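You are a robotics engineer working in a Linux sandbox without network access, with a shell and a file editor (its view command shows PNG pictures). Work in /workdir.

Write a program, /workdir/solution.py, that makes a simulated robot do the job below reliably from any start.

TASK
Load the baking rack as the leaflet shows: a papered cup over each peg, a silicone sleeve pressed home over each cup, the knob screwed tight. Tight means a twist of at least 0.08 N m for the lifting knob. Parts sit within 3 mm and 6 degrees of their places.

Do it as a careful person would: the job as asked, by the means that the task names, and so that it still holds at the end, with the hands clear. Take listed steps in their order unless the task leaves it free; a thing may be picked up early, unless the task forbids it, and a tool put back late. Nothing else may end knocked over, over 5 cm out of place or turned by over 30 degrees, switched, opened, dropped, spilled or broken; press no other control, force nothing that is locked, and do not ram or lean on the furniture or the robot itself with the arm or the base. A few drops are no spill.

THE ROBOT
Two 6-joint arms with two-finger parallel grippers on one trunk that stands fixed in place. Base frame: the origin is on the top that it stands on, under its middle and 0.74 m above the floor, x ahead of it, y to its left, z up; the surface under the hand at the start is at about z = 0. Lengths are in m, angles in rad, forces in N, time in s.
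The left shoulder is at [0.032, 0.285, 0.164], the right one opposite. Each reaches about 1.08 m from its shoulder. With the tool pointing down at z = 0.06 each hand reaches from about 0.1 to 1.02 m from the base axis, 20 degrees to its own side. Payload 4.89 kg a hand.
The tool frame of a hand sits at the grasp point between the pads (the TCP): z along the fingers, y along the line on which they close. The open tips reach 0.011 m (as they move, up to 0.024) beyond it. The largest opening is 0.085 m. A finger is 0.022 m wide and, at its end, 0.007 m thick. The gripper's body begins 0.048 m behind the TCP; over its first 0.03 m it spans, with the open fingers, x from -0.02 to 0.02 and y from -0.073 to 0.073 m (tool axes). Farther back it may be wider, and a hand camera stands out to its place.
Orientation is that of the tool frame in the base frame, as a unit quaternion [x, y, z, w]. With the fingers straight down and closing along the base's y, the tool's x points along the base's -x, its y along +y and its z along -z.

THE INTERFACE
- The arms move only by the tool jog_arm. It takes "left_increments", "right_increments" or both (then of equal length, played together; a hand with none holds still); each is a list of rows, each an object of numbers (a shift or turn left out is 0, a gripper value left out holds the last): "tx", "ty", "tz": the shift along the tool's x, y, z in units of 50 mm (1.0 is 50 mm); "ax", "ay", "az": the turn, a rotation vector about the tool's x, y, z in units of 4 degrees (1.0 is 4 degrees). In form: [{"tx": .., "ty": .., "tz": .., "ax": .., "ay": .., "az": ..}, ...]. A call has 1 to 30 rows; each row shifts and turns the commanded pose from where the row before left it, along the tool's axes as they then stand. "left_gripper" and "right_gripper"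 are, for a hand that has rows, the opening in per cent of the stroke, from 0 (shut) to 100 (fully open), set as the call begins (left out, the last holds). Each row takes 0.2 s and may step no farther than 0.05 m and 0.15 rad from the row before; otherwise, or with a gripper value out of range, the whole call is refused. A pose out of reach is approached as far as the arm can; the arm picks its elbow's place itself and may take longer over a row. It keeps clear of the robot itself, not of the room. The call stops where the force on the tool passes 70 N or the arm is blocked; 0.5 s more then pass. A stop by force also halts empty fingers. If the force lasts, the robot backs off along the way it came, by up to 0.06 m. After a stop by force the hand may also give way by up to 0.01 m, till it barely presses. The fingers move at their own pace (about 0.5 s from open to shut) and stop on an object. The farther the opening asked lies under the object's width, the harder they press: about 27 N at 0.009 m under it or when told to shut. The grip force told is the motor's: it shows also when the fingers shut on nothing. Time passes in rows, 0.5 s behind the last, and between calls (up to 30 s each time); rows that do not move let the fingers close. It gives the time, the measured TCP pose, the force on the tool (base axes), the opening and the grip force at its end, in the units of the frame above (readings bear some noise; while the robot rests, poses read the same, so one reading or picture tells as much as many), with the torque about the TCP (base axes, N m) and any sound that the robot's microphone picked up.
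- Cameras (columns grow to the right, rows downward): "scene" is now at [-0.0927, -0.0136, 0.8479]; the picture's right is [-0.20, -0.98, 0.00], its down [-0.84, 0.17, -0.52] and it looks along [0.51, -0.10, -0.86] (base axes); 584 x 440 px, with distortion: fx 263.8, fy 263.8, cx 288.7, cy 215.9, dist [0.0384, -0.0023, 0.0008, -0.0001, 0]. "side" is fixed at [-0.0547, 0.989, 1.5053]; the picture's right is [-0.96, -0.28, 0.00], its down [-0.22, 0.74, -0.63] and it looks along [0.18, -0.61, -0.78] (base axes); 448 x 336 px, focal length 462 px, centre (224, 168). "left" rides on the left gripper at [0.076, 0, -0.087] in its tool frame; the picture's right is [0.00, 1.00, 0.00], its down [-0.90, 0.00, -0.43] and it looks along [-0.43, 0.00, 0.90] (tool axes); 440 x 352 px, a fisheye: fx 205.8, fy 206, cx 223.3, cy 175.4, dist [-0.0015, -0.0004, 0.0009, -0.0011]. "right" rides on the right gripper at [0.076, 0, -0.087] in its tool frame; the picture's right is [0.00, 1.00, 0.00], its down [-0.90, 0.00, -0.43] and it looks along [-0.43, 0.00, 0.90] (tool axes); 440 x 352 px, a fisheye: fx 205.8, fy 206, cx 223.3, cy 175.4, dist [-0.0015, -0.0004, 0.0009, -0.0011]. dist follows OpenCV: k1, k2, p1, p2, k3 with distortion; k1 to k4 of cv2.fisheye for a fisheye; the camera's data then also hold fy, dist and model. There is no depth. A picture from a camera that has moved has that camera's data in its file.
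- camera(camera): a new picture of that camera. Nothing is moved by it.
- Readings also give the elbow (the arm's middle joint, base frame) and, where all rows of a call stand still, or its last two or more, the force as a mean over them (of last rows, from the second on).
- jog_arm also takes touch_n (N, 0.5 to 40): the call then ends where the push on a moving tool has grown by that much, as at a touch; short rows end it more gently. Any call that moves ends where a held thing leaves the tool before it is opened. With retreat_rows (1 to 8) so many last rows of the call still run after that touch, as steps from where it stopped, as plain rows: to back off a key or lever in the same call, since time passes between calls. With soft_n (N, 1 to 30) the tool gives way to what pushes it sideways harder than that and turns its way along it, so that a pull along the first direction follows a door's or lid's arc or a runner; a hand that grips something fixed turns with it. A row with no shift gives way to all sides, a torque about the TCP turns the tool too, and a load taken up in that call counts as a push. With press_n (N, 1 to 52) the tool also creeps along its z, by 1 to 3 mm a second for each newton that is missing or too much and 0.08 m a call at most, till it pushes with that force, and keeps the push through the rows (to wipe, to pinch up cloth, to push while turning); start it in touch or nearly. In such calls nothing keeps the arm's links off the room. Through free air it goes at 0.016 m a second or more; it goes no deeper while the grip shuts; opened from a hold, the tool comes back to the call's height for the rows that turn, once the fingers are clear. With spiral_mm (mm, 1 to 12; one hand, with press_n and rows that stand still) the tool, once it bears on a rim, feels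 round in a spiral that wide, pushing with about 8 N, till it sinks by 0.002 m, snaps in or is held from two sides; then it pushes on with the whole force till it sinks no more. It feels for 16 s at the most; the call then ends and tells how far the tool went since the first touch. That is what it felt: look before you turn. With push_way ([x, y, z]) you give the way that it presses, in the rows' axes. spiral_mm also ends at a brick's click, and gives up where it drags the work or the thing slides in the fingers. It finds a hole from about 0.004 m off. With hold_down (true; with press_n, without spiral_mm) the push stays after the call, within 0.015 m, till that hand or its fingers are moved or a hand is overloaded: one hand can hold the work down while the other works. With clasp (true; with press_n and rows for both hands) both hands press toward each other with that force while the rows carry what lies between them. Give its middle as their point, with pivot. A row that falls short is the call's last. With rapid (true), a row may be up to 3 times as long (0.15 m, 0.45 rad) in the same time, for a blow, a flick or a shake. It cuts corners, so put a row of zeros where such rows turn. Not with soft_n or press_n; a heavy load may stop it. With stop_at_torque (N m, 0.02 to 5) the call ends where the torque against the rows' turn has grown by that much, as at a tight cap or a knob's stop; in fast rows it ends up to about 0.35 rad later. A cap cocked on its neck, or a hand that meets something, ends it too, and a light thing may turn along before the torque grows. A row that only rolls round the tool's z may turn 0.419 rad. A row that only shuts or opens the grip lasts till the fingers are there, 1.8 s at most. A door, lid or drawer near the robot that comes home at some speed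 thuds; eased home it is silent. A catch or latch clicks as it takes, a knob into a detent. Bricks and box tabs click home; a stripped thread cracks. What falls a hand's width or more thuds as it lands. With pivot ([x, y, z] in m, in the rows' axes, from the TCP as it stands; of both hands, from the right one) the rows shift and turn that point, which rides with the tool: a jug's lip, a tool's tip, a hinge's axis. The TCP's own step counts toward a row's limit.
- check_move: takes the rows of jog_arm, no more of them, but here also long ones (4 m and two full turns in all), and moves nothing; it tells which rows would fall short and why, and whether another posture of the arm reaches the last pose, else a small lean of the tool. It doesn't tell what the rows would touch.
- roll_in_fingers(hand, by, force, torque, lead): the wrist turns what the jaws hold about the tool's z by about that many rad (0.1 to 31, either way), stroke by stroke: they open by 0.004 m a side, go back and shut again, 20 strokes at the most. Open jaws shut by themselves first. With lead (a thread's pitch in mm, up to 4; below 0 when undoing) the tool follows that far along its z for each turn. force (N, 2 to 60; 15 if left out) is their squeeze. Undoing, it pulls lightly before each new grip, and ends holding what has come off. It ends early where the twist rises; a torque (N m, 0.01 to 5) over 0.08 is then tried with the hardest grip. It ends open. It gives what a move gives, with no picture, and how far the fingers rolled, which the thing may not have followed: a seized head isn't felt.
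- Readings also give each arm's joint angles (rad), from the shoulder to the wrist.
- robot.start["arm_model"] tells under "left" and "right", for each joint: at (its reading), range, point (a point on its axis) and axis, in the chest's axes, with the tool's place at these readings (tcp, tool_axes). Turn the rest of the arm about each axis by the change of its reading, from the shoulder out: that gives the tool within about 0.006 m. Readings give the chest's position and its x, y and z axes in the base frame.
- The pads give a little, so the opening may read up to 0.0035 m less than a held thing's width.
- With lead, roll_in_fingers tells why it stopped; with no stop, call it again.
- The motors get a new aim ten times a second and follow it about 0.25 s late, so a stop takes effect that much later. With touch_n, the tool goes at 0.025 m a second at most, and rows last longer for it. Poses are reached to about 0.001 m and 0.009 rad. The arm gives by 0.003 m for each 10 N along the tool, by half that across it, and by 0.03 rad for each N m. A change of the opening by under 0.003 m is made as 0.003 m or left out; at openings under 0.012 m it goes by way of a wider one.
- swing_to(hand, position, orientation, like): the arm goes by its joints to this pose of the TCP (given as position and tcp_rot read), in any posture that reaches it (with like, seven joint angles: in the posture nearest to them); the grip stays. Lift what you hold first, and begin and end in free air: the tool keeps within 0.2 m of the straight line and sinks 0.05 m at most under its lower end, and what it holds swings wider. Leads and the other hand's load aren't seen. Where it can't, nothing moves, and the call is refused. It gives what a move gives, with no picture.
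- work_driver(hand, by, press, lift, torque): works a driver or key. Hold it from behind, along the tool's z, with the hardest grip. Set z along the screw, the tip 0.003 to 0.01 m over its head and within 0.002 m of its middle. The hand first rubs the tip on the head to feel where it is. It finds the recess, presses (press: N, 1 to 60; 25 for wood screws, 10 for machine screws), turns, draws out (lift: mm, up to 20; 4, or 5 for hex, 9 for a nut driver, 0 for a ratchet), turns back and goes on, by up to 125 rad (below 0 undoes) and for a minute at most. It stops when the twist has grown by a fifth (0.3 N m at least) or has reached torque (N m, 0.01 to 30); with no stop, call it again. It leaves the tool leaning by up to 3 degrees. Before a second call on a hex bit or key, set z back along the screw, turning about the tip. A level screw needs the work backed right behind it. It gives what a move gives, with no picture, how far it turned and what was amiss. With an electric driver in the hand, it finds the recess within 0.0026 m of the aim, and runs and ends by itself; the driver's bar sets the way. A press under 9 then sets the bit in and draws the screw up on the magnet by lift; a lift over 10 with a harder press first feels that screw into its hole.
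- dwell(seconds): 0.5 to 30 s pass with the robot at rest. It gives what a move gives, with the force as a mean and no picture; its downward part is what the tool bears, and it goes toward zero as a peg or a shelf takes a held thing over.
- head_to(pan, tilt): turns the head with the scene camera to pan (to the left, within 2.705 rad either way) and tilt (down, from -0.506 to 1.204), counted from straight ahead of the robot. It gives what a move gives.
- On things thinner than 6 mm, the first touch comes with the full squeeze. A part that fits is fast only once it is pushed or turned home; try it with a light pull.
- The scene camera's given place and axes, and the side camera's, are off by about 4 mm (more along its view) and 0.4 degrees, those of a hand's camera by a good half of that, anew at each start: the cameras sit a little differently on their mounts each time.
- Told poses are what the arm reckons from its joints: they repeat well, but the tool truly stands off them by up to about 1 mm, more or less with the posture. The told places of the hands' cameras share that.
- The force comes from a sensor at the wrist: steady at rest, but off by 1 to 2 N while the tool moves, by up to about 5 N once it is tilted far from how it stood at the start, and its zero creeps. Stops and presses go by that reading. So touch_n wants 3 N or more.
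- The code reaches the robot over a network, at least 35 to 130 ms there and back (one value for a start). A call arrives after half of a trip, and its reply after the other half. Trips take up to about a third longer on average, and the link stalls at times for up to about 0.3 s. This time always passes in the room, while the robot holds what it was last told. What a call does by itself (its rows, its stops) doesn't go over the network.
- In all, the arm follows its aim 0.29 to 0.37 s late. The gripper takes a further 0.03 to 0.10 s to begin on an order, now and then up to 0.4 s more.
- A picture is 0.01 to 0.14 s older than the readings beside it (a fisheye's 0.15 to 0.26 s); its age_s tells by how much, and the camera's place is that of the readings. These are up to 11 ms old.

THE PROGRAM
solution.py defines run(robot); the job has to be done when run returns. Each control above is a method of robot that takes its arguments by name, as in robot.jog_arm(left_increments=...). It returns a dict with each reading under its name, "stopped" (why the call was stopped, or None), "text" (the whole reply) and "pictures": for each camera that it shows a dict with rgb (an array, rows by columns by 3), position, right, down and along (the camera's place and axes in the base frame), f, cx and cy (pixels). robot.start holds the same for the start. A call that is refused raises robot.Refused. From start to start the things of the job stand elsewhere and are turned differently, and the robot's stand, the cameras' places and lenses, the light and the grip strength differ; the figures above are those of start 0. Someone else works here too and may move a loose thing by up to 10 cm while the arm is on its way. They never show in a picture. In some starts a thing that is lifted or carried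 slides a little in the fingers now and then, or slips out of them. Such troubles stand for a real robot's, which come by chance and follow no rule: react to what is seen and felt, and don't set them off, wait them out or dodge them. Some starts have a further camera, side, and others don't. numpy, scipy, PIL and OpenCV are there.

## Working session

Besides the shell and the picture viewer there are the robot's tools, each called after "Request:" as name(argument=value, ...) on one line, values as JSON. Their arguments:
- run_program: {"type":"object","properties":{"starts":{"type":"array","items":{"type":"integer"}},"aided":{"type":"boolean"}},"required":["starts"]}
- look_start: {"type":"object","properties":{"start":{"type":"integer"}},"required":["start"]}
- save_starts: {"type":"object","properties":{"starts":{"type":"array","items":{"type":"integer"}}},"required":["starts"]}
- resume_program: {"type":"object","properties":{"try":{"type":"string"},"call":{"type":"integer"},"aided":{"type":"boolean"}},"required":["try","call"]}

Start 0 reads:
time: 0.0
left_position: [0.5294, 0.185, 0.3489]
left_tcp_rot: [0.0, 1.0, 0.0, 0.0]
left_contact_force: [0.0, 0.0, 0.0]
left_torque: [0.0, 0.0, 0.0]
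left_opening: 0.0851
left_grip_force: 0.0
left_joint angles: [0.206, 0.037, 0.0, 1.527, 1.566, 1.571, 0.206]
left_elbow: [0.074, 0.41, 0.589]
right_position: [0.5588, -0.3512, 0.3646]
right_tcp_rot: [-0.001, 1.0, 0.0, 0.0]
right_contact_force: [0.0, 0.0, 0.0]
right_torque: [0.0, 0.0, 0.0]
right_opening: 0.0851
right_grip_force: 0.1
right_joint angles: [-0.133, -0.016, 0.0, 1.541, 1.527, 1.571, -0.133]
right_elbow: [0.0551, -0.4121, 0.589]
chest position: [-0.0002, -0.0, 0.164]
chest axes: [[1.0, 0.0, 0.0], [0.0, 1.0, 0.0], [0.0, 0.0, 1.0]]
head pan, tilt: [-0.199, 1.026]
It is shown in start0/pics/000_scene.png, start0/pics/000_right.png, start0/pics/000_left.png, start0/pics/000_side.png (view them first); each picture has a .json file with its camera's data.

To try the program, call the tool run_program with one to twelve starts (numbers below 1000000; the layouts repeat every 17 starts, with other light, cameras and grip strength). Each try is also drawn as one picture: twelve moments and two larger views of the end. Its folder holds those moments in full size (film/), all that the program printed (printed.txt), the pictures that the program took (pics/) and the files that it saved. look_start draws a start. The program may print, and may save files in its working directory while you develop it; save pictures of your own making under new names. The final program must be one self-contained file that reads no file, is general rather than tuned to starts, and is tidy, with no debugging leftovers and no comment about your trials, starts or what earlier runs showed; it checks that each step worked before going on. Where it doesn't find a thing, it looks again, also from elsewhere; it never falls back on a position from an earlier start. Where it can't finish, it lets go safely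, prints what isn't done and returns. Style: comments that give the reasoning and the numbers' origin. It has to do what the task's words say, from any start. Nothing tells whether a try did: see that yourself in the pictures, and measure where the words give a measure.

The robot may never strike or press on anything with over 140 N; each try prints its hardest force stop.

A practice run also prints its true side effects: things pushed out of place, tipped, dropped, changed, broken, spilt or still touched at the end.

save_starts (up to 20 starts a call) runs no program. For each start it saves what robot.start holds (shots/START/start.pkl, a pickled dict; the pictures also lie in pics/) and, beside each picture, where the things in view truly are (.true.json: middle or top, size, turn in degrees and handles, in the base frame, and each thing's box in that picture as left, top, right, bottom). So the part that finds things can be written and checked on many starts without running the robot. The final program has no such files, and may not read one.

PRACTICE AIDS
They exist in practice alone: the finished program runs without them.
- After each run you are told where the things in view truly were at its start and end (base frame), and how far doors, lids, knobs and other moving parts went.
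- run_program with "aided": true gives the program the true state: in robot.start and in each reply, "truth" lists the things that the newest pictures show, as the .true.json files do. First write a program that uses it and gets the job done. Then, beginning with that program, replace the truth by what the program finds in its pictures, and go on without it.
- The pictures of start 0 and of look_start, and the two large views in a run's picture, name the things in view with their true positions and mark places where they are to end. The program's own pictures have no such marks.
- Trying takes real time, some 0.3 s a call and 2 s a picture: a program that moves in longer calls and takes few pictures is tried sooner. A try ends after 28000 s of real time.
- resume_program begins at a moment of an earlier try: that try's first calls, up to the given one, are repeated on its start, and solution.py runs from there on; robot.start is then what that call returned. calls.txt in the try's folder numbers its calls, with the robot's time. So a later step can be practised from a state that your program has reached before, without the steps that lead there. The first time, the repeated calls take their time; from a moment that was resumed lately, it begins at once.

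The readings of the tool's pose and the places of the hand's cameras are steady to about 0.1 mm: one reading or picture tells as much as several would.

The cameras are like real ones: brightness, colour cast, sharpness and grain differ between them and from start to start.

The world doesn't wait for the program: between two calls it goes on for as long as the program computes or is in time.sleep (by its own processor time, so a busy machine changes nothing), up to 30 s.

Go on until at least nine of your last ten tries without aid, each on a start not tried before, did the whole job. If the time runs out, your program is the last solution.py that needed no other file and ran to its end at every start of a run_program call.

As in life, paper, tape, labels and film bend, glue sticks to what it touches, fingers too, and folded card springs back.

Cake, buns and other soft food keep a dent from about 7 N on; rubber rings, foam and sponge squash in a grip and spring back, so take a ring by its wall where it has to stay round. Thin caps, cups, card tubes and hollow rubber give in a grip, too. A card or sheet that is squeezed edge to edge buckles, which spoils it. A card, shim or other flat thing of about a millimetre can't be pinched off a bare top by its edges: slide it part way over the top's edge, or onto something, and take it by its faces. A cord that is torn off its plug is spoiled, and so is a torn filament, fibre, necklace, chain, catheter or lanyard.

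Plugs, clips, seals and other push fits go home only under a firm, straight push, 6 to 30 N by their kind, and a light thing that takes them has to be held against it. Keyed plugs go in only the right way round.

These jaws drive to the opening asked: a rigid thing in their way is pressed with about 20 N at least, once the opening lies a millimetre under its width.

```bash
cd /workdir; ls -laR . | head -60; cat start0/pics/*.json | head -300; nproc; free -g; python3 -c "import cv2, scipy, numpy; print(cv2.__version__, scipy.__version__, numpy.__version__)"; python3 --version
```

```text
.:
total 16
drwxr-xr-x  4 agent agent 4096 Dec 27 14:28 .
drwxr-xr-x 22 root  root  4096 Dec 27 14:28 ..
drwxr-xr-x  2 agent agent 4096 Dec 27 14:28 pics
drwxr-xr-x  3 agent agent 4096 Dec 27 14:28 start0

./pics:
total 8
drwxr-xr-x 2 agent agent 4096 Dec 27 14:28 .
drwxr-xr-x 4 agent agent 4096 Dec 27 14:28 ..

./start0:
total 12
drwxr-xr-x 3 agent agent 4096 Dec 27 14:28 .
drwxr-xr-x 4 agent agent 4096 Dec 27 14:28 ..
drwxr-xr-x 2 agent agent 4096 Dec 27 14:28 pics

./start0/pics:
total 1036
drwxr-xr-x 2 agent agent   4096 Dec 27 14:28 .
drwxr-xr-x 3 agent agent   4096 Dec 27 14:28 ..
-rw-r--r-- 1 agent agent    274 Jan  1  1970 000_left.json
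-rw-r--r-- 1 agent agent 217798 Jan  1  1970 000_left.png
-rw-r--r-- 1 agent agent    272 Jan  1  1970 000_right.json
-rw-r--r-- 1 agent agent 229781 Jan  1  1970 000_right.png
-rw-r--r-- 1 agent agent    280 Jan  1  1970 000_scene.json
-rw-r--r-- 1 agent agent 337534 Jan  1  1970 000_scene.png
-rw-r--r-- 1 agent agent    195 Jan  1  1970 000_side.json
-rw-r--r-- 1 agent agent 240810 Jan  1  1970 000_side.png
{"position": [0.4535, 0.1852, 0.4363], "right": [0.0012, 1.0, 0.0001], "down": [0.9029, -0.0012, 0.4299], "along": [0.4299, -0.0004, -0.9029], "f": 205.8, "cx": 223.3, "cy": 175.4, "fy": 206.0, "dist": [-0.0015, -0.0004, 0.0009, -0.0011], "model": "fisheye", "age_s": 0.233}{"position": [0.4839, -0.3522, 0.4512], "right": [-0.0001, 1.0, 0.0002], "down": [0.9025, -0.0, 0.4305], "along": [0.4305, 0.0003, -0.9025], "f": 205.8, "cx": 223.3, "cy": 175.4, "fy": 206.0, "dist": [-0.0015, -0.0004, 0.0009, -0.0011], "model": "fisheye", "age_s": 0.228}{"position": [-0.0927, -0.0136, 0.8479], "right": [-0.1975, -0.9803, 0.0], "down": [-0.8384, 0.1689, -0.5183], "along": [0.5081, -0.1023, -0.8552], "f": 263.8, "cx": 288.7, "cy": 215.9, "fy": 263.8, "dist": [0.0384, -0.0023, 0.0008, -0.0001, 0], "model": "radial", "age_s": 0.047}{"position": [-0.0547, 0.989, 1.5053], "right": [-0.96, -0.28, 0.0], "down": [-0.2171, 0.7444, -0.6314], "along": [0.1768, -0.6062, -0.7754], "f": 461.6, "cx": 224.0, "cy": 168.0, "age_s": 0.034}2
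               total        used        free      shared  buff/cache   available
Mem:               3           0           3           0           0           3
Swap:              0           0           0
4.12.0 1.16.1 2.3.5
Python 3.13.15
```

View /workdir/start0/pics/000_scene.png

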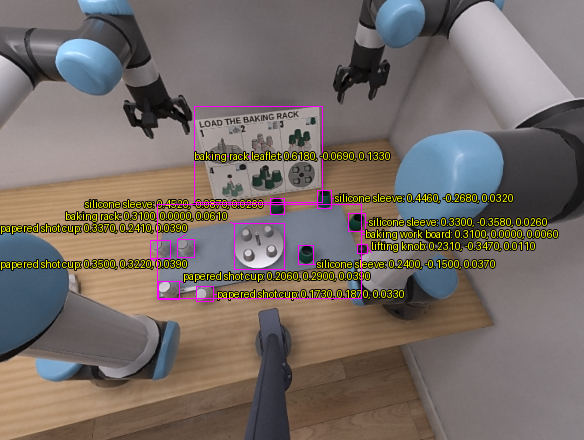

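View /workdir/start0/pics/000_right.png

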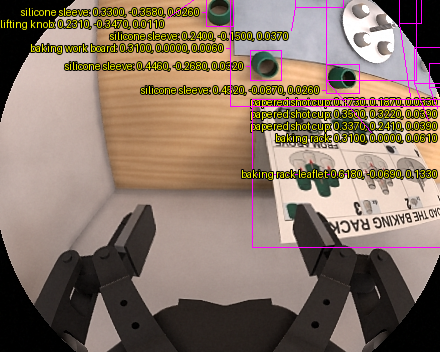

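View /workdir/start0/pics/000_left.png

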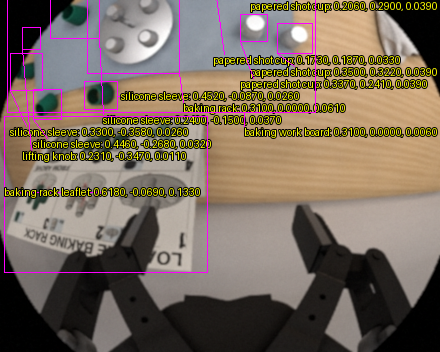

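View /workdir/start0/pics/000_side.png

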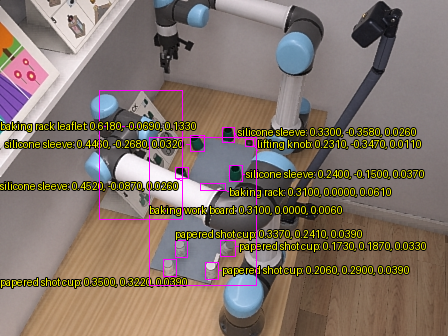

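Request:
save_starts(starts=[0,1,2,3,4,5,6,7,8,9,10,11,12,13,14,15,16])

```text
shots/0: start.pkl, pics/000_scene.true.json, pics/000_right.true.json, pics/000_left.true.json, pics/000_side.true.json
shots/1: start.pkl, pics/000_scene.true.json, pics/000_right.true.json, pics/000_left.true.json, pics/000_side.true.json
shots/2: start.pkl, pics/000_scene.true.json, pics/000_right.true.json, pics/000_left.true.json, pics/000_side.true.json
shots/3: start.pkl, pics/000_scene.true.json, pics/000_right.true.json, pics/000_left.true.json, pics/000_side.true.json
shots/4: start.pkl, pics/000_scene.true.json, pics/000_right.true.json, pics/000_left.true.json, pics/000_side.true.json
shots/5: start.pkl, pics/000_scene.true.json, pics/000_right.true.json, pics/000_left.true.json, pics/000_side.true.json
shots/6: start.pkl, pics/000_scene.true.json, pics/000_right.true.json, pics/000_left.true.json, pics/000_side.true.json
shots/7: start.pkl, pics/000_scene.true.json, pics/000_right.true.json, pics/000_left.true.json, pics/000_side.true.json
shots/8: start.pkl, pics/000_scene.true.json, pics/000_right.true.json, pics/000_left.true.json, pics/000_side.true.json
shots/9: start.pkl, pics/000_scene.true.json, pics/000_right.true.json, pics/000_left.true.json, pics/000_side.true.json
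shots/10: start.pkl, pics/000_scene.true.json, pics/000_right.true.json, pics/000_left.true.json, pics/000_side.true.json
shots/11: start.pkl, pics/000_scene.true.json, pics/000_right.true.json, pics/000_left.true.json, pics/000_side.true.json
shots/12: start.pkl, pics/000_scene.true.json, pics/000_right.true.json, pics/000_left.true.json, pics/000_side.true.json
shots/13: start.pkl, pics/000_scene.true.json, pics/000_right.true.json, pics/000_left.true.json, pics/000_side.true.json
shots/14: start.pkl, pics/000_scene.true.json, pics/000_right.true.json, pics/000_left.true.json, pics/000_side.true.json
shots/15: start.pkl, pics/000_scene.true.json, pics/000_right.true.json, pics/000_left.true.json, pics/000_side.true.json
shots/16: start.pkl, pics/000_scene.true.json, pics/000_right.true.json, pics/000_left.true.json, pics/000_side.true.json
```

```bash
cd /workdir; ls shots/0 shots/0/pics; cat shots/0/pics/000_scene.true.json; python3 -c "
import pickle
s=pickle.load(open('shots/0/start.pkl','rb'))
for k,v in s.items():
    if k=='pictures':
        for c,p in v.items(): print(c,{a:(b if a!='rgb' else b.shape) for a,b in p.items()})
    else: print(k,':',v)
"
```

```text
shots/0:
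pics
start.pkl

shots/0/pics:
000_left.json
000_left.png
000_left.true.json
000_right.json
000_right.png
000_right.true.json
000_scene.json
000_scene.png
000_scene.true.json
000_side.json
000_side.png
000_side.true.json
{"time_s": 0.0, "things": [{"name": "papered shot cup", "centre": [0.206, 0.29, 0.039], "size": [0.045, 0.045, 0.055], "yaw": 83.0, "tilt": 0, "foot_top_z": [0.011, 0.066], "box": [158, 281, 179, 299]}, {"name": "papered shot cup", "centre": [0.173, 0.187, 0.033], "size": [0.045, 0.045, 0.055], "yaw": 163.0, "tilt": 18, "foot_top_z": [-0.002, 0.068], "box": [196, 286, 213, 301]}, {"name": "papered shot cup", "centre": [0.35, 0.322, 0.039], "size": [0.045, 0.045, 0.055], "yaw": -124.0, "tilt": 0, "foot_top_z": [0.011, 0.066], "box": [150, 240, 170, 258]}, {"name": "papered shot cup", "centre": [0.337, 0.241, 0.039], "size": [0.045, 0.045, 0.055], "yaw": -60.0, "tilt": 0, "foot_top_z": [0.011, 0.066], "box": [177, 239, 194, 257]}, {"name": "silicone sleeve", "centre": [0.24, -0.15, 0.037], "size": [0.052, 0.052, 0.051], "yaw": -170.0, "tilt": 0, "foot_top_z": [0.011, 0.062], "box": [298, 245, 313, 264]}, {"name": "silicone sleeve", "centre": [0.452, -0.087, 0.026], "size": [0.052, 0.052, 0.051], "yaw": -127.0, "tilt": 0, "foot_top_z": [0.0, 0.051], "box": [270, 198, 284, 214]}, {"name": "silicone sleeve", "centre": [0.33, -0.358, 0.026], "size": [0.052, 0.052, 0.051], "yaw": -92.0, "tilt": 0, "foot_top_z": [0.0, 0.051], "box": [348, 213, 365, 231]}, {"name": "silicone sleeve", "centre": [0.446, -0.268, 0.032], "size": [0.052, 0.052, 0.051], "yaw": 160.0, "tilt": 16, "foot_top_z": [-0.002, 0.065], "box": [317, 190, 331, 208]}, {"name": "lifting knob", "centre": [0.231, -0.347, 0.011], "size": [0.032, 0.032, 0.021], "yaw": -10.0, "tilt": 0, "foot_top_z": [0.0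, 0.021], "box": [357, 244, 367, 253]}, {"name": "baking rack leaflet", "centre": [0.618, -0.069, 0.133], "size": [0.42, 0.193, 0.265], "yaw": -91.0, "tilt": 0, "foot_top_z": [0.0, 0.265], "box": [194, 106, 322, 202]}, {"name": "baking rack", "centre": [0.31, 0.0, 0.061], "size": [0.17, 0.17, 0.1], "yaw": -90.0, "tilt": 0, "foot_top_z": [0.011, 0.111], "box": [234, 223, 284, 269]}, {"name": "baking work board", "centre": [0.31, 0.0, 0.006], "size": [0.66, 0.23, 0.011], "yaw": -90.0, "tilt": 0, "foot_top_z": [0.0, 0.011], "box": [157, 204, 361, 298]}]}stopped : None
text : time: 0.0
left_position: [0.5294, 0.185, 0.3489]
left_tcp_rot: [0.0, 1.0, 0.0, 0.0]
left_contact_force: [0.0, 0.0, 0.0]
left_torque: [0.0, 0.0, 0.0]
left_opening: 0.0851
left_grip_force: 0.0
left_joint angles: [0.206, 0.037, 0.0, 1.527, 1.566, 1.571, 0.206]
left_elbow: [0.074, 0.41, 0.589]
right_position: [0.5588, -0.3512, 0.3646]
right_tcp_rot: [-0.001, 1.0, 0.0, 0.0]
right_contact_force: [0.0, 0.0, 0.0]
right_torque: [0.0, 0.0, 0.0]
right_opening: 0.0851
right_grip_force: 0.1
right_joint angles: [-0.133, -0.016, 0.0, 1.541, 1.527, 1.571, -0.133]
right_elbow: [0.0551, -0.4121, 0.589]
chest position: [-0.0002, -0.0, 0.164]
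chest axes: [[1.0, 0.0, 0.0], [0.0, 1.0, 0.0], [0.0, 0.0, 1.0]]
head pan, tilt: [-0.199, 1.026]
time : 0.0
left_position : [0.5294, 0.185, 0.3489]
left_tcp_rot : [0.0, 1.0, 0.0, 0.0]
left_contact_force : [0.0, 0.0, 0.0]
left_torque : [0.0, 0.0, 0.0]
left_opening : 0.0851
left_grip_force : 0.0
left_joint angles : [0.206, 0.037, 0.0, 1.527, 1.566, 1.571, 0.206]
left_elbow : [0.074, 0.41, 0.589]
right_position : [0.5588, -0.3512, 0.3646]
right_tcp_rot : [-0.001, 1.0, 0.0, 0.0]
right_contact_force : [0.0, 0.0, 0.0]
right_torque : [0.0, 0.0, 0.0]
right_opening : 0.0851
right_grip_force : 0.1
right_joint angles : [-0.133, -0.016, 0.0, 1.541, 1.527, 1.571, -0.133]
right_elbow : [0.0551, -0.4121, 0.589]
chest position : [-0.0002, -0.0, 0.164]
chest axes : [[1.0, 0.0, 0.0], [0.0, 1.0, 0.0], [0.0, 0.0, 1.0]]
head pan, tilt : [-0.199, 1.026]
scene {'position': array([-0.0927, -0.0136,  0.8479]), 'right': array([-0.1975, -0.9803,  0.    ]), 'down': array([-0.8384,  0.1689, -0.5183]), 'along': array([ 0.5081, -0.1023, -0.8552]), 'f': 263.8, 'cx': 288.7, 'cy': 215.9, 'fy': 263.8, 'dist': array([ 0.0384, -0.0023,  0.0008, -0.0001,  0.    ]), 'model': 'radial', 'age_s': 0.047, 'rgb': (440, 584, 3)}
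right {'position': array([ 0.4839, -0.3522,  0.4512]), 'right': array([-1.e-04,  1.e+00,  2.e-04]), 'down': array([ 0.9025, -0.    ,  0.4305]), 'along': array([ 4.305e-01,  3.000e-04, -9.025e-01]), 'f': 205.8, 'cx': 223.3, 'cy': 175.4, 'fy': 206.0, 'dist': array([-0.0015, -0.0004,  0.0009, -0.0011]), 'model': 'fisheye', 'age_s': 0.228, 'rgb': (352, 440, 3)}
left {'position': array([0.4535, 0.1852, 0.4363]), 'right': array([1.2e-03, 1.0e+00, 1.0e-04]), 'down': array([ 0.9029, -0.0012,  0.4299]), 'along': array([ 4.299e-01, -4.000e-04, -9.029e-01]), 'f': 205.8, 'cx': 223.3, 'cy': 175.4, 'fy': 206.0, 'dist': array([-0.0015, -0.0004,  0.0009, -0.0011]), 'model': 'fisheye', 'age_s': 0.233, 'rgb': (352, 440, 3)}
side {'position': array([-0.0547,  0.989 ,  1.5053]), 'right': array([-0.96, -0.28,  0.  ]), 'down': array([-0.2171,  0.7444, -0.6314]), 'along': array([ 0.1768, -0.6062, -0.7754]), 'f': 461.6, 'cx': 224.0, 'cy': 168.0, 'age_s': 0.034, 'rgb': (336, 448, 3)}
arm_model : {'left': {'at': [0.20577, 0.037, 0.0, 1.52786, 1.56486, 1.57045, 0.20577], 'range': [[-2.96706, 2.96706], [-1.65806, 1.95477], [0.0, 0.0], [0.03491, 2.86234], [-1.15192, 4.76475], [-2.96706, 2.96706], [-3.05433, 3.05433]], 'point': [[0.06, 0.42, 0.0], [0.0318, 0.2849, 0.0], [0.0318, 0.2849, 0.0], [0.0739, 0.4099, 0.4247], [0.4577, 0.3299, 0.4271], [0.4317, 0.2055, 0.4271], [0.5296, 0.1851, 0.3271]], 'axis': [[0.0, 0.0, -1.0], [0.2043, 0.9789, 0.0], [0.0, 0.0, 0.0], [0.2043, 0.9789, 0.0], [-0.2043, -0.9789, 0.0], [0.9789, -0.2043, 0.0001], [0.0, 0.0003, 1.0]], 'slides': [False, False, False, False, False, False, False], 'tcp': [0.5296, 0.1851, 0.1851], 'tool_axes': [[-1.0, 0.0, 0.0], [0.0, 1.0, -0.0003], [0.0, -0.0003, -1.0]]}, 'right': {'at': [-0.1323, -0.01501, 0.0, 1.5413, 1.52699, 1.57062, -0.13317],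 'range': [[-2.96706, 2.96706], [-1.65806, 1.95477], [0.0, 0.0], [0.03491, 2.86234], [-1.15192, 4.76475], [-2.96706, 2.96706], [-3.05433, 3.05433]], 'point': [[0.06, -0.42, 0.0], [0.0782, -0.2832, 0.0], [0.0782, -0.2832, 0.0], [0.0546, -0.4122, 0.425], [0.4428, -0.4639, 0.4425], [0.4595, -0.338, 0.4425], [0.5587, -0.3512, 0.3425]], 'axis': [[0.0, 0.0, 1.0], [0.1319, 0.9913, 0.0], [0.0, 0.0, 0.0], [0.1319, 0.9913, 0.0], [-0.1319, -0.9913, 0.0], [-0.9913, 0.1319, -0.0008], [0.0008, 0.0001, -1.0]], 'slides': [False, False, False, False, False, False, False], 'tcp': [0.5588, -0.3511, 0.2005], 'tool_axes': [[-1.0, -0.0009, -0.0008], [-0.0009, 1.0, 0.0001], [0.0008, 0.0001, -1.0]]}}
```

```bash
cd /workdir; python3 -c "
import json,pickle
for s in range(17):
    st=pickle.load(open(f'shots/{s}/start.pkl','rb'))
    print('---',s, st['left_position'],st['left_tcp_rot'],st['right_position'],st['right_tcp_rot'],st['chest position'],st['head pan, tilt'], list(st['pictures']))
    seen={}
    for c in ['scene','left','right','side']:
        for t in json.load(open(f'shots/{s}/pics/000_{c}.true.json'))['things']:
            seen.setdefault((t['name'],tuple(t['centre'])),(t,[]))[1].append(c)
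    for k,(t,c) in sorted(seen.items()):
        print('  ',t['name'],t['centre'],t['size'],t['yaw'],t['tilt'],t['foot_top_z'],''.join(x[:2] for x in c), {k:v for k,v in t.items() if k not in ('name','centre','size','yaw','tilt','foot_top_z','box')} or '')
"
```

```text
--- 0 [0.5294, 0.185, 0.3489] [0.0, 1.0, 0.0, 0.0] [0.5588, -0.3512, 0.3646] [-0.001, 1.0, 0.0, 0.0] [-0.0002, -0.0, 0.164] [-0.199, 1.026] ['scene', 'right', 'left', 'side']
   baking rack [0.31, 0.0, 0.061] [0.17, 0.17, 0.1] -90.0 0 [0.011, 0.111] sclerisi 
   baking rack leaflet [0.618, -0.069, 0.133] [0.42, 0.193, 0.265] -91.0 0 [0.0, 0.265] sclerisi 
   baking work board [0.31, 0.0, 0.006] [0.66, 0.23, 0.011] -90.0 0 [0.0, 0.011] sclerisi 
   lifting knob [0.231, -0.347, 0.011] [0.032, 0.032, 0.021] -10.0 0 [0.0, 0.021] sclerisi 
   papered shot cup [0.173, 0.187, 0.033] [0.045, 0.045, 0.055] 163.0 18 [-0.002, 0.068] sclerisi 
   papered shot cup [0.206, 0.29, 0.039] [0.045, 0.045, 0.055] 83.0 0 [0.011, 0.066] sclerisi 
   papered shot cup [0.337, 0.241, 0.039] [0.045, 0.045, 0.055] -60.0 0 [0.011, 0.066] sclerisi 
   papered shot cup [0.35, 0.322, 0.039] [0.045, 0.045, 0.055] -124.0 0 [0.011, 0.066] sclerisi 
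   silicone sleeve [0.24, -0.15, 0.037] [0.052, 0.052, 0.051] -170.0 0 [0.011, 0.062] sclerisi 
   silicone sleeve [0.33, -0.358, 0.026] [0.052, 0.052, 0.051] -92.0 0 [0.0, 0.051] sclerisi 
   silicone sleeve [0.446, -0.268, 0.032] [0.052, 0.052, 0.051] 160.0 16 [-0.002, 0.065] sclerisi 
   silicone sleeve [0.452, -0.087, 0.026] [0.052, 0.052, 0.051] -127.0 0 [0.0, 0.051] sclerisi 
--- 1 [0.6047, 0.3225, 0.274] [-0.002, 1.0, 0.0, 0.001] [0.6024, -0.3052, 0.3148] [0.0, 1.0, 0.0, 0.0] [0.0001, -0.0001, 0.164] [-0.131, 1.107] ['scene', 'right', 'left', 'side']
   baking rack leaflet [0.61, 0.099, 0.133] [0.42, 0.193, 0.265] -87.0 0 [0.0, 0.265] sclerisi 
   lifting knob [0.173, -0.147, 0.011] [0.032, 0.032, 0.021] -61.0 0 [0.0, 0.021] sclerisi 
   papered shot cup [0.241, 0.312, 0.039] [0.045, 0.045, 0.055] -160.0 0 [0.011, 0.066] sclerisi 
   papered shot cup [0.3, 0.227, 0.039] [0.045, 0.045, 0.055] 119.0 0 [0.011, 0.066] sclerisi 
   papered shot cup [0.368, 0.3, 0.039] [0.045, 0.045, 0.055] -157.0 0 [0.011, 0.066] sclerisi 
   papered shot cup [0.457, 0.262, 0.028] [0.045, 0.045, 0.055] -97.0 0 [0.0, 0.055] sclerisi 
   silicone sleeve [0.181, -0.24, 0.033] [0.052, 0.052, 0.051] -147.0 20 [-0.003, 0.069] sclerisi 
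   silicone sleeve [0.274, -0.135, 0.037] [0.052, 0.052, 0.051] -114.0 0 [0.011, 0.062] sclerisi 
   silicone sleeve [0.4, -0.276, 0.037] [0.052, 0.052, 0.051] 129.0 0 [0.011, 0.062] sclerisi 
   silicone sleeve [0.438, -0.172, 0.033] [0.052, 0.052, 0.051] 145.0 22 [-0.004, 0.07] sclerisi 
--- 2 [0.5767, 0.1472, 0.3052] [0.0, 1.0, 0.0, 0.0] [0.4914, -0.2706, 0.3011] [0.0, 1.0, 0.0, 0.001] [0.0001, 0.0001, 0.164] [-0.03, 1.079] ['scene', 'right', 'left', 'side']
   baking rack [0.31, 0.0, 0.061] [0.17, 0.17, 0.1] -90.0 0 [0.011, 0.111] sclerisi 
   baking rack leaflet [0.597, 0.057, 0.133] [0.42, 0.193, 0.265] -86.0 0 [0.0, 0.265] sclerisi 
   baking work board [0.31, 0.0, 0.006] [0.66, 0.23, 0.011] -90.0 0 [0.0, 0.011] sclerisi 
   lifting knob [0.324, -0.342, 0.014] [0.032, 0.032, 0.021] 43.0 26 [-0.006, 0.033] sclerisi 
   papered shot cup [0.247, 0.259, 0.039] [0.045, 0.045, 0.055] -139.0 0 [0.011, 0.066] sclerisi 
   papered shot cup [0.31, 0.142, 0.039] [0.045, 0.045, 0.055] -156.0 0 [0.011, 0.066] sclerisi 
   papered shot cup [0.347, 0.318, 0.039] [0.045, 0.045, 0.055] -68.0 0 [0.011, 0.066] sclerisi 
   papered shot cup [0.47, 0.253, 0.032] [0.045, 0.045, 0.055] 82.0 62 [-0.004, 0.068] sclerisi 
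   silicone sleeve [0.207, -0.21, 0.037] [0.052, 0.052, 0.051] -118.0 0 [0.011, 0.062] sclerisi 
   silicone sleeve [0.233, -0.316, 0.037] [0.052, 0.052, 0.051] -57.0 0 [0.011, 0.062] sclerisi 
   silicone sleeve [0.411, -0.129, 0.037] [0.052, 0.052, 0.051] 169.0 0 [0.011, 0.062] sclerisi 
   silicone sleeve [0.419, -0.24, 0.037] [0.052, 0.052, 0.051] 70.0 0 [0.011, 0.062] sclerisi 
--- 3 [0.5928, 0.2998, 0.3285] [0.0, 1.0, 0.0, 0.0] [0.5415, -0.1475, 0.3525] [0.0, 1.0, 0.0, -0.001] [0.0, -0.0002, 0.1641] [0.258, 1.065] ['scene', 'right', 'left', 'side']
   baking rack leaflet [0.531, 0.132, 0.133] [0.42, 0.193, 0.265] -96.0 0 [0.0, 0.265] sclerisi 
   lifting knob [0.214, -0.19, 0.022] [0.032, 0.032, 0.021] 79.0 0 [0.011, 0.032] sclerisi 
   papered shot cup [0.102, 0.275, 0.019] [0.045, 0.045, 0.055] 92.0 96 [-0.015, 0.053] sclerisi 
   papered shot cup [0.294, 0.414, 0.039] [0.045, 0.045, 0.055] -51.0 0 [0.011, 0.066] sclerisi 
   papered shot cup [0.358, 0.246, 0.039] [0.045, 0.045, 0.055] -111.0 0 [0.011, 0.066] sclerisi 
   papered shot cup [0.371, 0.327, 0.039] [0.045, 0.045, 0.055] 170.0 0 [0.011, 0.066] sclerisi 
   silicone sleeve [0.168, -0.041, 0.037] [0.052, 0.052, 0.051] -167.0 0 [0.011, 0.062] sclerisi 
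   silicone sleeve [0.235, -0.275, 0.026] [0.052, 0.052, 0.051] 90.0 0 [0.0, 0.051] sclerisi 
   silicone sleeve [0.328, -0.052, 0.037] [0.052, 0.052, 0.051] 114.0 0 [0.011, 0.062] sclerisi 
   silicone sleeve [0.346, -0.202, 0.037] [0.052, 0.052, 0.051] -5.0 0 [0.011, 0.062] sclerisi 
--- 4 [0.5262, 0.1952, 0.3097] [0.0, 1.0, 0.0, 0.0] [0.4992, -0.2562, 0.305] [0.0, 1.0, 0.0, 0.0] [0.0, -0.0, 0.1639] [0.22, 1.091] ['scene', 'right', 'left', 'side']
   baking rack [0.31, 0.0, 0.061] [0.17, 0.17, 0.1] -90.0 0 [0.011, 0.111] sclerisi 
   baking rack leaflet [0.613, 0.031, 0.133] [0.42, 0.193, 0.265] -88.0 0 [0.0, 0.265] sclerisi 
   baking work board [0.31, 0.0, 0.006] [0.66, 0.23, 0.011] -90.0 0 [0.0, 0.011] sclerisi 
   lifting knob [0.342, -0.136, 0.022] [0.032, 0.032, 0.021] -123.0 0 [0.011, 0.032] sclerisi 
   papered shot cup [0.327, 0.366, 0.019] [0.045, 0.045, 0.055] 167.0 96 [-0.015, 0.053] sclerisi 
   papered shot cup [0.35, 0.26, 0.039] [0.045, 0.045, 0.055] -3.0 0 [0.011, 0.066] sclerisi 
   papered shot cup [0.38, 0.147, 0.039] [0.045, 0.045, 0.055] -105.0 0 [0.011, 0.066] sclerisi 
   papered shot cup [0.421, 0.225, 0.039] [0.045, 0.045, 0.055] -174.0 0 [0.011, 0.066] sclerisi 
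   silicone sleeve [0.167, -0.092, 0.031] [0.052, 0.052, 0.051] -54.0 13 [-0.002, 0.064] sclerisi 
   silicone sleeve [0.17, -0.232, 0.031] [0.052, 0.052, 0.051] 70.0 14 [-0.002, 0.064] sclerisi 
   silicone sleeve [0.278, -0.202, 0.037] [0.052, 0.052, 0.051] -97.0 0 [0.011, 0.062] sclerisi 
   silicone sleeve [0.411, -0.248, 0.037] [0.052, 0.052, 0.051] -163.0 0 [0.011, 0.062] sclerisi 
--- 5 [0.5439, 0.1389, 0.3697] [0.0, 1.0, 0.0, 0.0] [0.551, -0.2618, 0.2663] [0.001, 1.0, 0.001, 0.001] [0.0001, 0.0001, 0.164] [-0.134, 1.126] ['scene', 'right', 'left', 'side']
   baking rack [0.31, 0.0, 0.061] [0.17, 0.17, 0.1] -90.0 0 [0.011, 0.111] sclerisi 
   baking rack leaflet [0.6, 0.028, 0.133] [0.42, 0.193, 0.265] -93.0 0 [0.0, 0.265] sclerisi 
   baking work board [0.31, 0.0, 0.006] [0.66, 0.23, 0.011] -90.0 0 [0.0, 0.011] sclerisi 
   lifting knob [0.241, -0.214, 0.022] [0.032, 0.032, 0.021] -103.0 0 [0.011, 0.032] sclerisi 
   papered shot cup [0.157, 0.167, 0.019] [0.045, 0.045, 0.055] -96.0 96 [-0.015, 0.053] sclerisi 
   papered shot cup [0.296, 0.325, 0.039] [0.045, 0.045, 0.055] -58.0 0 [0.011, 0.066] sclerisi 
   papered shot cup [0.303, 0.148, 0.039] [0.045, 0.045, 0.055] 146.0 0 [0.011, 0.066] sclerisi 
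   papered shot cup [0.402, 0.222, 0.039] [0.045, 0.045, 0.055] -179.0 0 [0.011, 0.066] sclerisi 
   silicone sleeve [0.289, -0.375, 0.026] [0.052, 0.052, 0.051] 105.0 0 [0.0, 0.051] sclerisi 
   silicone sleeve [0.322, -0.19, 0.037] [0.052, 0.052, 0.051] 108.0 0 [0.011, 0.062] sclerisi 
   silicone sleeve [0.411, -0.298, 0.037] [0.052, 0.052, 0.051] -88.0 0 [0.011, 0.062] sclerisi 
   silicone sleeve [0.442, -0.2, 0.032] [0.052, 0.052, 0.051] 137.0 18 [-0.003, 0.068] sclerisi 
--- 6 [0.4745, 0.0191, 0.2969] [0.0, 1.0, -0.001, 0.0] [0.524, -0.474, 0.3557] [0.0, 1.0, 0.0, 0.0] [-0.0001, 0.0, 0.164] [-0.26, 1.187] ['scene', 'right', 'left', 'side']
   baking rack [0.26, 0.0, 0.061] [0.17, 0.17, 0.1] -90.0 0 [0.011, 0.111] sclerisi 
   baking rack leaflet [0.561, -0.015, 0.133] [0.42, 0.193, 0.265] -90.0 0 [0.0, 0.265] sclerisi 
   baking work board [0.26, 0.0, 0.006] [0.66, 0.23, 0.011] -90.0 0 [0.0, 0.011] sclerisi 
   lifting knob [0.273, -0.392, 0.011] [0.032, 0.032, 0.021] -150.0 0 [0.0, 0.021] sclerisi 
   papered shot cup [0.109, 0.188, 0.019] [0.045, 0.045, 0.055] -77.0 96 [-0.015, 0.053] sclerisi 
   papered shot cup [0.31, 0.149, 0.039] [0.045, 0.045, 0.055] -97.0 0 [0.011, 0.066] sclerisi 
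   papered shot cup [0.357, 0.246, 0.039] [0.045, 0.045, 0.055] -55.0 0 [0.011, 0.066] sclerisi 
   papered shot cup [0.401, 0.09, 0.032] [0.045, 0.045, 0.055] -144.0 15 [-0.002, 0.067] sclerisi 
   silicone sleeve [0.127, -0.23, 0.032] [0.052, 0.052, 0.051] -18.0 17 [-0.002, 0.066] sclerisi 
   silicone sleeve [0.235, -0.195, 0.037] [0.052, 0.052, 0.051] -148.0 0 [0.011, 0.062] sclerisi 
   silicone sleeve [0.35, -0.357, 0.031] [0.052, 0.052, 0.051] -97.0 13 [-0.001, 0.062] sclerisi 
   silicone sleeve [0.402, -0.17, 0.026] [0.052, 0.052, 0.051] -154.0 0 [0.0, 0.051] sclerisi 
--- 7 [0.3884, -0.0057, 0.3556] [0.0, 1.0, 0.0, 0.0] [0.3631, -0.4286, 0.3106] [0.001, 1.0, -0.001, 0.001] [-0.0002, 0.0, 0.1641] [-0.012, 1.121] ['scene', 'right', 'left', 'side']
   baking rack [0.31, 0.0, 0.061] [0.17, 0.17, 0.1] -90.0 0 [0.011, 0.111] sclerisi 
   baking rack leaflet [0.592, -0.04, 0.133] [0.42, 0.193, 0.265] -84.0 0 [0.0, 0.265] sclerisi 
   baking work board [0.31, 0.0, 0.006] [0.66, 0.23, 0.011] -90.0 0 [0.0, 0.011] sclerisi 
   lifting knob [0.267, -0.358, 0.011] [0.032, 0.032, 0.021] -134.0 0 [0.0, 0.021] sclerisi 
   papered shot cup [0.223, 0.324, 0.039] [0.045, 0.045, 0.055] -22.0 0 [0.011, 0.066] sclerisi 
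   papered shot cup [0.224, 0.223, 0.039] [0.045, 0.045, 0.055] -44.0 0 [0.011, 0.066] sclerisi 
   papered shot cup [0.241, -0.173, 0.039] [0.045, 0.045, 0.055] -126.0 0 [0.011, 0.066] sclerisi 
   papered shot cup [0.42, 0.137, 0.039] [0.045, 0.045, 0.055] 140.0 0 [0.011, 0.066] sclerisi 
   silicone sleeve [0.183, -0.292, 0.034] [0.052, 0.052, 0.051] 21.0 23 [-0.003, 0.07] sclerisi 
   silicone sleeve [0.325, -0.284, 0.037] [0.052, 0.052, 0.051] -9.0 0 [0.011, 0.062] sclerisi 
   silicone sleeve [0.363, -0.2, 0.037] [0.052, 0.052, 0.051] 78.0 0 [0.011, 0.062] sclerisi 
   silicone sleeve [0.403, -0.313, 0.037] [0.052, 0.052, 0.051] 168.0 0 [0.011, 0.062] sclerisi 
--- 8 [0.4713, 0.3043, 0.2957] [0.0, 1.0, 0.0, 0.0] [0.532, -0.1768, 0.2877] [0.0, 1.0, 0.001, 0.0] [0.0001, -0.0001, 0.1639] [0.253, 1.045] ['scene', 'right', 'left', 'side']
   baking rack [0.26, 0.1, 0.061] [0.17, 0.17, 0.1] -90.0 0 [0.011, 0.111] sclerisi 
   baking rack leaflet [0.564, 0.085, 0.133] [0.42, 0.193, 0.265] -86.0 0 [0.0, 0.265] sclerisi 
   baking work board [0.26, 0.1, 0.006] [0.66, 0.23, 0.011] -90.0 0 [0.0, 0.011] sclerisi 
   lifting knob [0.34, -0.25, 0.011] [0.032, 0.032, 0.021] -64.0 0 [0.0, 0.021] sclerisi 
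   papered shot cup [0.199, 0.257, 0.039] [0.045, 0.045, 0.055] -112.0 0 [0.011, 0.066] sclerisi 
   papered shot cup [0.34, 0.428, 0.039] [0.045, 0.045, 0.055] -6.0 0 [0.011, 0.066] sclerisi 
   papered shot cup [0.343, 0.348, 0.039] [0.045, 0.045, 0.055] 145.0 0 [0.011, 0.066] sclerisi 
   papered shot cup [0.405, 0.271, 0.028] [0.045, 0.045, 0.055] 123.0 0 [0.0, 0.055] sclerisi 
   silicone sleeve [0.189, -0.083, 0.037] [0.052, 0.052, 0.051] 96.0 0 [0.011, 0.062] sclerisi 
   silicone sleeve [0.221, -0.216, 0.037] [0.052, 0.052, 0.051] 53.0 0 [0.011, 0.062] sclerisi 
   silicone sleeve [0.257, -0.296, 0.026] [0.052, 0.052, 0.051] 93.0 0 [0.0, 0.051] sclerisi 
   silicone sleeve [0.392, -0.112, 0.032] [0.052, 0.052, 0.051] 129.0 18 [-0.003, 0.068] sclerisi 
--- 9 [0.5101, 0.2334, 0.3668] [0.0, 1.0, 0.0, 0.0] [0.5136, -0.2255, 0.2954] [0.0, 1.0, 0.0, 0.0] [0.0, 0.0001, 0.1639] [-0.054, 1.121] ['scene', 'right', 'left', 'side']
   baking rack [0.31, 0.0, 0.061] [0.17, 0.17, 0.1] -90.0 0 [0.011, 0.111] sclerisi 
   baking rack leaflet [0.617, 0.01, 0.133] [0.42, 0.193, 0.265] -89.0 0 [0.0, 0.265] sclerisi 
   baking work board [0.31, 0.0, 0.006] [0.66, 0.23, 0.011] -90.0 0 [0.0, 0.011] sclerisi 
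   lifting knob [0.15, -0.109, 0.011] [0.032, 0.032, 0.021] -106.0 180 [0.0, 0.021] sclerisi 
   papered shot cup [0.155, 0.198, 0.019] [0.045, 0.045, 0.055] -100.0 96 [-0.014, 0.053] sclerisi 
   papered shot cup [0.334, 0.317, 0.039] [0.045, 0.045, 0.055] -22.0 0 [0.011, 0.066] sclerisi 
   papered shot cup [0.37, 0.145, 0.039] [0.045, 0.045, 0.055] 127.0 0 [0.011, 0.066] sclerisi 
   papered shot cup [0.454, 0.203, 0.028] [0.045, 0.045, 0.055] 79.0 0 [0.0, 0.055] sclerisi 
   silicone sleeve [0.257, -0.349, 0.032] [0.052, 0.052, 0.051] -29.0 17 [-0.003, 0.067] sclerisi 
   silicone sleeve [0.344, -0.309, 0.037] [0.052, 0.052, 0.051] -37.0 0 [0.011, 0.062] sclerisi 
   silicone sleeve [0.382, -0.165, 0.037] [0.052, 0.052, 0.051] 85.0 0 [0.011, 0.062] sclerisi 
   silicone sleeve [0.458, -0.179, 0.026] [0.052, 0.052, 0.051] 178.0 0 [0.0, 0.051] sclerisi 
--- 10 [0.5493, 0.1121, 0.3429] [0.0, 1.0, 0.001, 0.001] [0.5445, -0.3685, 0.3411] [-0.001, 1.0, -0.002, 0.0] [-0.0002, 0.0002, 0.164] [-0.054, 1.119] ['scene', 'right', 'left', 'side']
   baking rack [0.31, 0.05, 0.061] [0.17, 0.17, 0.1] -90.0 0 [0.011, 0.111] sclerisi 
   baking rack leaflet [0.613, 0.047, 0.133] [0.42, 0.193, 0.265] -91.0 0 [0.0, 0.265] sclerisi 
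   baking work board [0.31, 0.05, 0.006] [0.66, 0.23, 0.011] -90.0 0 [0.0, 0.011] sclerisi 
   lifting knob [0.248, -0.116, 0.022] [0.032, 0.032, 0.021] -118.0 0 [0.011, 0.032] sclerisi 
   papered shot cup [0.169, 0.231, 0.032] [0.045, 0.045, 0.055] 151.0 15 [-0.002, 0.067] sclerisi 
   papered shot cup [0.358, -0.078, 0.039] [0.045, 0.045, 0.055] 110.0 0 [0.011, 0.066] sclerisi 
   papered shot cup [0.38, 0.303, 0.039] [0.045, 0.045, 0.055] -93.0 0 [0.011, 0.066] sclerisi 
   papered shot cup [0.41, 0.215, 0.039] [0.045, 0.045, 0.055] -102.0 0 [0.011, 0.066] sclerisi 
   silicone sleeve [0.17, -0.199, 0.031] [0.052, 0.052, 0.051] -40.0 14 [-0.003, 0.065] sclerisi 
   silicone sleeve [0.258, -0.307, 0.026] [0.052, 0.052, 0.051] -178.0 0 [0.0, 0.051] sclerisi 
   silicone sleeve [0.385, -0.319, 0.026] [0.052, 0.052, 0.051] 77.0 0 [0.0, 0.051] sclerisi 
   silicone sleeve [0.456, -0.134, 0.026] [0.052, 0.052, 0.051] 78.0 0 [0.0, 0.051] sclerisi 
--- 11 [0.6417, 0.082, 0.279] [0.0, 1.0, 0.0, 0.0] [0.6146, -0.4194, 0.3056] [0.0, 1.0, 0.0, 0.0] [0.0001, 0.0001, 0.1641] [-0.199, 1.15] ['scene', 'right', 'left', 'side']
   baking rack leaflet [0.527, -0.025, 0.133] [0.42, 0.193, 0.265] -91.0 0 [0.0, 0.265] sclerisi 
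   lifting knob [0.152, -0.205, 0.022] [0.032, 0.032, 0.021] -63.0 0 [0.011, 0.032] sclerisi 
   papered shot cup [0.146, 0.186, 0.039] [0.045, 0.045, 0.055] 36.0 0 [0.011, 0.066] sclerisi 
   papered shot cup [0.271, 0.272, 0.039] [0.045, 0.045, 0.055] -175.0 0 [0.011, 0.066] sclerisi 
   papered shot cup [0.352, 0.263, 0.039] [0.045, 0.045, 0.055] -161.0 0 [0.011, 0.066] sclerisi 
   papered shot cup [0.405, 0.105, 0.019] [0.045, 0.045, 0.055] -86.0 96 [-0.015, 0.053] sclerisi 
   silicone sleeve [0.173, -0.325, 0.037] [0.052, 0.052, 0.051] 46.0 0 [0.011, 0.062] sclerisi 
   silicone sleeve [0.27, -0.288, 0.037] [0.052, 0.052, 0.051] 100.0 0 [0.011, 0.062] sclerisi 
   silicone sleeve [0.31, -0.198, 0.037] [0.052, 0.052, 0.051] 62.0 0 [0.011, 0.062] sclerisi 
   silicone sleeve [0.408, -0.282, 0.026] [0.052, 0.052, 0.051] -84.0 0 [0.0, 0.051] sclerisi 
--- 12 [0.6514, 0.3245, 0.2672] [0.0, 1.0, 0.0, 0.0] [0.5349, -0.1701, 0.3253] [0.001, 1.0, 0.0, -0.001] [0.0001, -0.0001, 0.1639] [0.236, 1.108] ['scene', 'right', 'left', 'side']
   baking rack leaflet [0.615, 0.045, 0.133] [0.42, 0.193, 0.265] -87.0 0 [0.0, 0.265] sclerisi 
   lifting knob [0.306, -0.249, 0.011] [0.032, 0.032, 0.021] -76.0 0 [0.0, 0.021] sclerisi 
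   papered shot cup [0.244, 0.339, 0.039] [0.045, 0.045, 0.055] -68.0 0 [0.011, 0.066] sclerisi 
   papered shot cup [0.258, 0.421, 0.039] [0.045, 0.045, 0.055] 153.0 0 [0.011, 0.066] sclerisi 
   papered shot cup [0.36, 0.415, 0.039] [0.045, 0.045, 0.055] -47.0 0 [0.011, 0.066] sclerisi 
   papered shot cup [0.409, 0.248, 0.039] [0.045, 0.045, 0.055] -132.0 0 [0.011, 0.066] sclerisi 
   silicone sleeve [0.231, -0.054, 0.037] [0.052, 0.052, 0.051] -36.0 0 [0.011, 0.062] sclerisi 
   silicone sleeve [0.235, -0.205, 0.037] [0.052, 0.052, 0.051] 106.0 0 [0.011, 0.062] sclerisi 
   silicone sleeve [0.333, -0.16, 0.037] [0.052, 0.052, 0.051] -152.0 0 [0.011, 0.062] sclerisi 
   silicone sleeve [0.451, -0.035, 0.031] [0.052, 0.052, 0.051] 120.0 14 [-0.002, 0.064] sclerisi 
--- 13 [0.5543, 0.3181, 0.2952] [-0.001, 1.0, -0.001, 0.002] [0.6438, -0.2431, 0.2982] [-0.001, 1.0, 0.0, 0.0] [0.0, -0.0001, 0.1641] [0.216, 1.028] ['scene', 'right', 'left', 'side']
   baking rack [0.31, 0.1, 0.061] [0.17, 0.17, 0.1] -90.0 0 [0.011, 0.111] sclerisi 
   baking rack leaflet [0.615, 0.057, 0.133] [0.42, 0.193, 0.265] -90.0 0 [0.0, 0.265] sclerisi 
   baking work board [0.31, 0.1, 0.006] [0.66, 0.23, 0.011] -90.0 0 [0.0, 0.011] sclerisi 
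   lifting knob [0.26, -0.032, 0.022] [0.032, 0.032, 0.021] 67.0 0 [0.011, 0.032] sclerisi 
   papered shot cup [0.175, 0.361, 0.033] [0.045, 0.045, 0.055] 78.0 19 [-0.002, 0.068] sclerisi 
   papered shot cup [0.331, 0.382, 0.039] [0.045, 0.045, 0.055] -146.0 0 [0.011, 0.066] sclerisi 
   papered shot cup [0.421, 0.271, 0.039] [0.045, 0.045, 0.055] 174.0 0 [0.011, 0.066] sclerisi 
   papered shot cup [0.452, 0.002, 0.032] [0.045, 0.045, 0.055] 124.0 15 [-0.002, 0.067] sclerisi 
   silicone sleeve [0.178, -0.034, 0.032] [0.052, 0.052, 0.051] -15.0 18 [-0.002, 0.067] sclerisi 
   silicone sleeve [0.219, -0.243, 0.033] [0.052, 0.052, 0.051] -32.0 22 [-0.004, 0.07] sclerisi 
   silicone sleeve [0.356, -0.281, 0.026] [0.052, 0.052, 0.051] 177.0 0 [0.0, 0.051] sclerisi 
   silicone sleeve [0.438, -0.122, 0.033] [0.052, 0.052, 0.051] -97.0 22 [-0.001, 0.068] sclerisi 
--- 14 [0.5279, 0.1902, 0.266] [-0.001, 1.0, -0.001, 0.0] [0.5658, -0.3565, 0.3264] [0.0, 1.0, 0.0, -0.001] [0.0, -0.0001, 0.1639] [0.079, 1.082] ['scene', 'right', 'left', 'side']
   baking rack [0.31, 0.0, 0.061] [0.17, 0.17, 0.1] -90.0 0 [0.011, 0.111] sclerisi 
   baking rack leaflet [0.603, -0.022, 0.133] [0.42, 0.193, 0.265] -90.0 0 [0.0, 0.265] sclerisi 
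   baking work board [0.31, 0.0, 0.006] [0.66, 0.23, 0.011] -90.0 0 [0.0, 0.011] sclerisi 
   lifting knob [0.27, -0.315, 0.022] [0.032, 0.032, 0.021] -155.0 0 [0.011, 0.032] sclerisi 
   papered shot cup [0.158, 0.208, 0.019] [0.045, 0.045, 0.055] 97.0 96 [-0.015, 0.053] sclerisi 
   papered shot cup [0.281, 0.328, 0.039] [0.045, 0.045, 0.055] -162.0 0 [0.011, 0.066] sclerisi 
   papered shot cup [0.29, 0.191, 0.039] [0.045, 0.045, 0.055] -53.0 0 [0.011, 0.066] sclerisi 
   papered shot cup [0.391, 0.313, 0.039] [0.045, 0.045, 0.055] -104.0 0 [0.011, 0.066] sclerisi 
   silicone sleeve [0.174, -0.258, 0.032] [0.052, 0.052, 0.051] -144.0 16 [-0.003, 0.066] sclerisi 
   silicone sleeve [0.309, -0.175, 0.037] [0.052, 0.052, 0.051] -31.0 0 [0.011, 0.062] sclerisi 
   silicone sleeve [0.446, -0.129, 0.032] [0.052, 0.052, 0.051] -78.0 16 [-0.001, 0.064] sclerisi 
   silicone sleeve [0.45, -0.222, 0.031] [0.052, 0.052, 0.051] -176.0 14 [0.0, 0.063] sclerisi 
--- 15 [0.6073, 0.2555, 0.2798] [0.0, 1.0, 0.0, 0.0] [0.5199, -0.2108, 0.2767] [0.0, 1.0, 0.0, 0.0] [-0.0001, 0.0001, 0.1642] [-0.016, 1.114] ['scene', 'right', 'left', 'side']
   baking rack [0.31, 0.0, 0.061] [0.17, 0.17, 0.1] -90.0 0 [0.011, 0.111] sclerisi 
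   baking rack leaflet [0.604, 0.029, 0.133] [0.42, 0.193, 0.265] -90.0 0 [0.0, 0.265] sclerisi 
   baking work board [0.31, 0.0, 0.006] [0.66, 0.23, 0.011] -90.0 0 [0.0, 0.011] sclerisi 
   lifting knob [0.44, -0.174, 0.013] [0.032, 0.032, 0.021] 57.0 22 [-0.005, 0.031] sclerisi 
   papered shot cup [0.148, 0.234, 0.019] [0.045, 0.045, 0.055] 59.0 96 [-0.01, 0.048] sclerisi 
   papered shot cup [0.283, 0.311, 0.039] [0.045, 0.045, 0.055] 1.0 0 [0.011, 0.066] sclerisi 
   papered shot cup [0.334, 0.139, 0.039] [0.045, 0.045, 0.055] 118.0 0 [0.011, 0.066] sclerisi 
   papered shot cup [0.46, 0.077, 0.028] [0.045, 0.045, 0.055] 66.0 0 [0.0, 0.055] sclerisi 
   silicone sleeve [0.172, -0.168, 0.031] [0.052, 0.052, 0.051] 55.0 15 [-0.003, 0.065] sclerisi 
   silicone sleeve [0.306, -0.398, 0.026] [0.052, 0.052, 0.051] -178.0 0 [0.0, 0.051] sclerisi 
   silicone sleeve [0.313, -0.181, 0.037] [0.052, 0.052, 0.051] 11.0 0 [0.011, 0.062] sclerisi 
   silicone sleeve [0.406, -0.277, 0.037] [0.052, 0.052, 0.051] -75.0 0 [0.011, 0.062] sclerisi 
--- 16 [0.544, 0.1383, 0.3387] [-0.001, 1.0, 0.0, 0.0] [0.5283, -0.2792, 0.3511] [0.0, 1.0, 0.0, 0.0] [-0.0001, -0.0001, 0.1641] [0.063, 1.147] ['scene', 'right', 'left', 'side']
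   baking rack [0.31, 0.1, 0.061] [0.17, 0.17, 0.1] -90.0 0 [0.011, 0.111] sclerisi 
   baking rack leaflet [0.595, 0.112, 0.133] [0.42, 0.193, 0.265] -90.0 0 [0.0, 0.265] sclerisi 
   baking work board [0.31, 0.1, 0.006] [0.66, 0.23, 0.011] -90.0 0 [0.0, 0.011] sclerisi 
   lifting knob [0.321, -0.273, 0.011] [0.032, 0.032, 0.021] 48.0 0 [0.0, 0.021] sclerisi 
   papered shot cup [0.318, 0.417, 0.039] [0.045, 0.045, 0.055] 5.0 0 [0.011, 0.066] sclerisi 
   papered shot cup [0.359, 0.243, 0.039] [0.045, 0.045, 0.055] 170.0 0 [0.011, 0.066] sclerisi 
   papered shot cup [0.45, 0.008, 0.033] [0.045, 0.045, 0.055] 109.0 16 [-0.002, 0.067] sclerisi 
   papered shot cup [0.471, 0.298, 0.019] [0.045, 0.045, 0.055] 69.0 96 [-0.015, 0.054] sclerisi 
   silicone sleeve [0.17, -0.031, 0.031] [0.052, 0.052, 0.051] -113.0 14 [-0.002, 0.064] sclerisi 
   silicone sleeve [0.238, -0.199, 0.037] [0.052, 0.052, 0.051] -100.0 0 [0.011, 0.062] sclerisi 
   silicone sleeve [0.363, -0.194, 0.037] [0.052, 0.052, 0.051] -107.0 0 [0.011, 0.062] sclerisi 
   silicone sleeve [0.452, -0.103, 0.026] [0.052, 0.052, 0.051] 95.0 0 [0.0, 0.051] sclerisi 
```

```bash
cd /workdir; mkdir -p v; python3 -c "
import cv2,pickle,numpy as np
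ims=[]
for s in range(17):
    st=pickle.load(open(f'shots/{s}/start.pkl','rb'))
    ims.append(st['pictures']['scene']['rgb'][:,:,::-1])
for k in range(3):
    g=ims[k*6:k*6+6]
    while len(g)<6: g.append(np.zeros_like(g[0]))
    cv2.imwrite(f'v/scenes{k}.png',np.vstack([np.hstack(g[:3]),np.hstack(g[3:])]))
st=pickle.load(open(f'shots/0/start.pkl','rb'))
im=st['pictures']['scene']['rgb'][:,:,::-1]
cv2.imwrite('v/s0.png',cv2.resize(im[90:320,130:390],None,fx=5,fy=5,interpolation=cv2.INTER_CUBIC))
"
```

```text
(no output)
```

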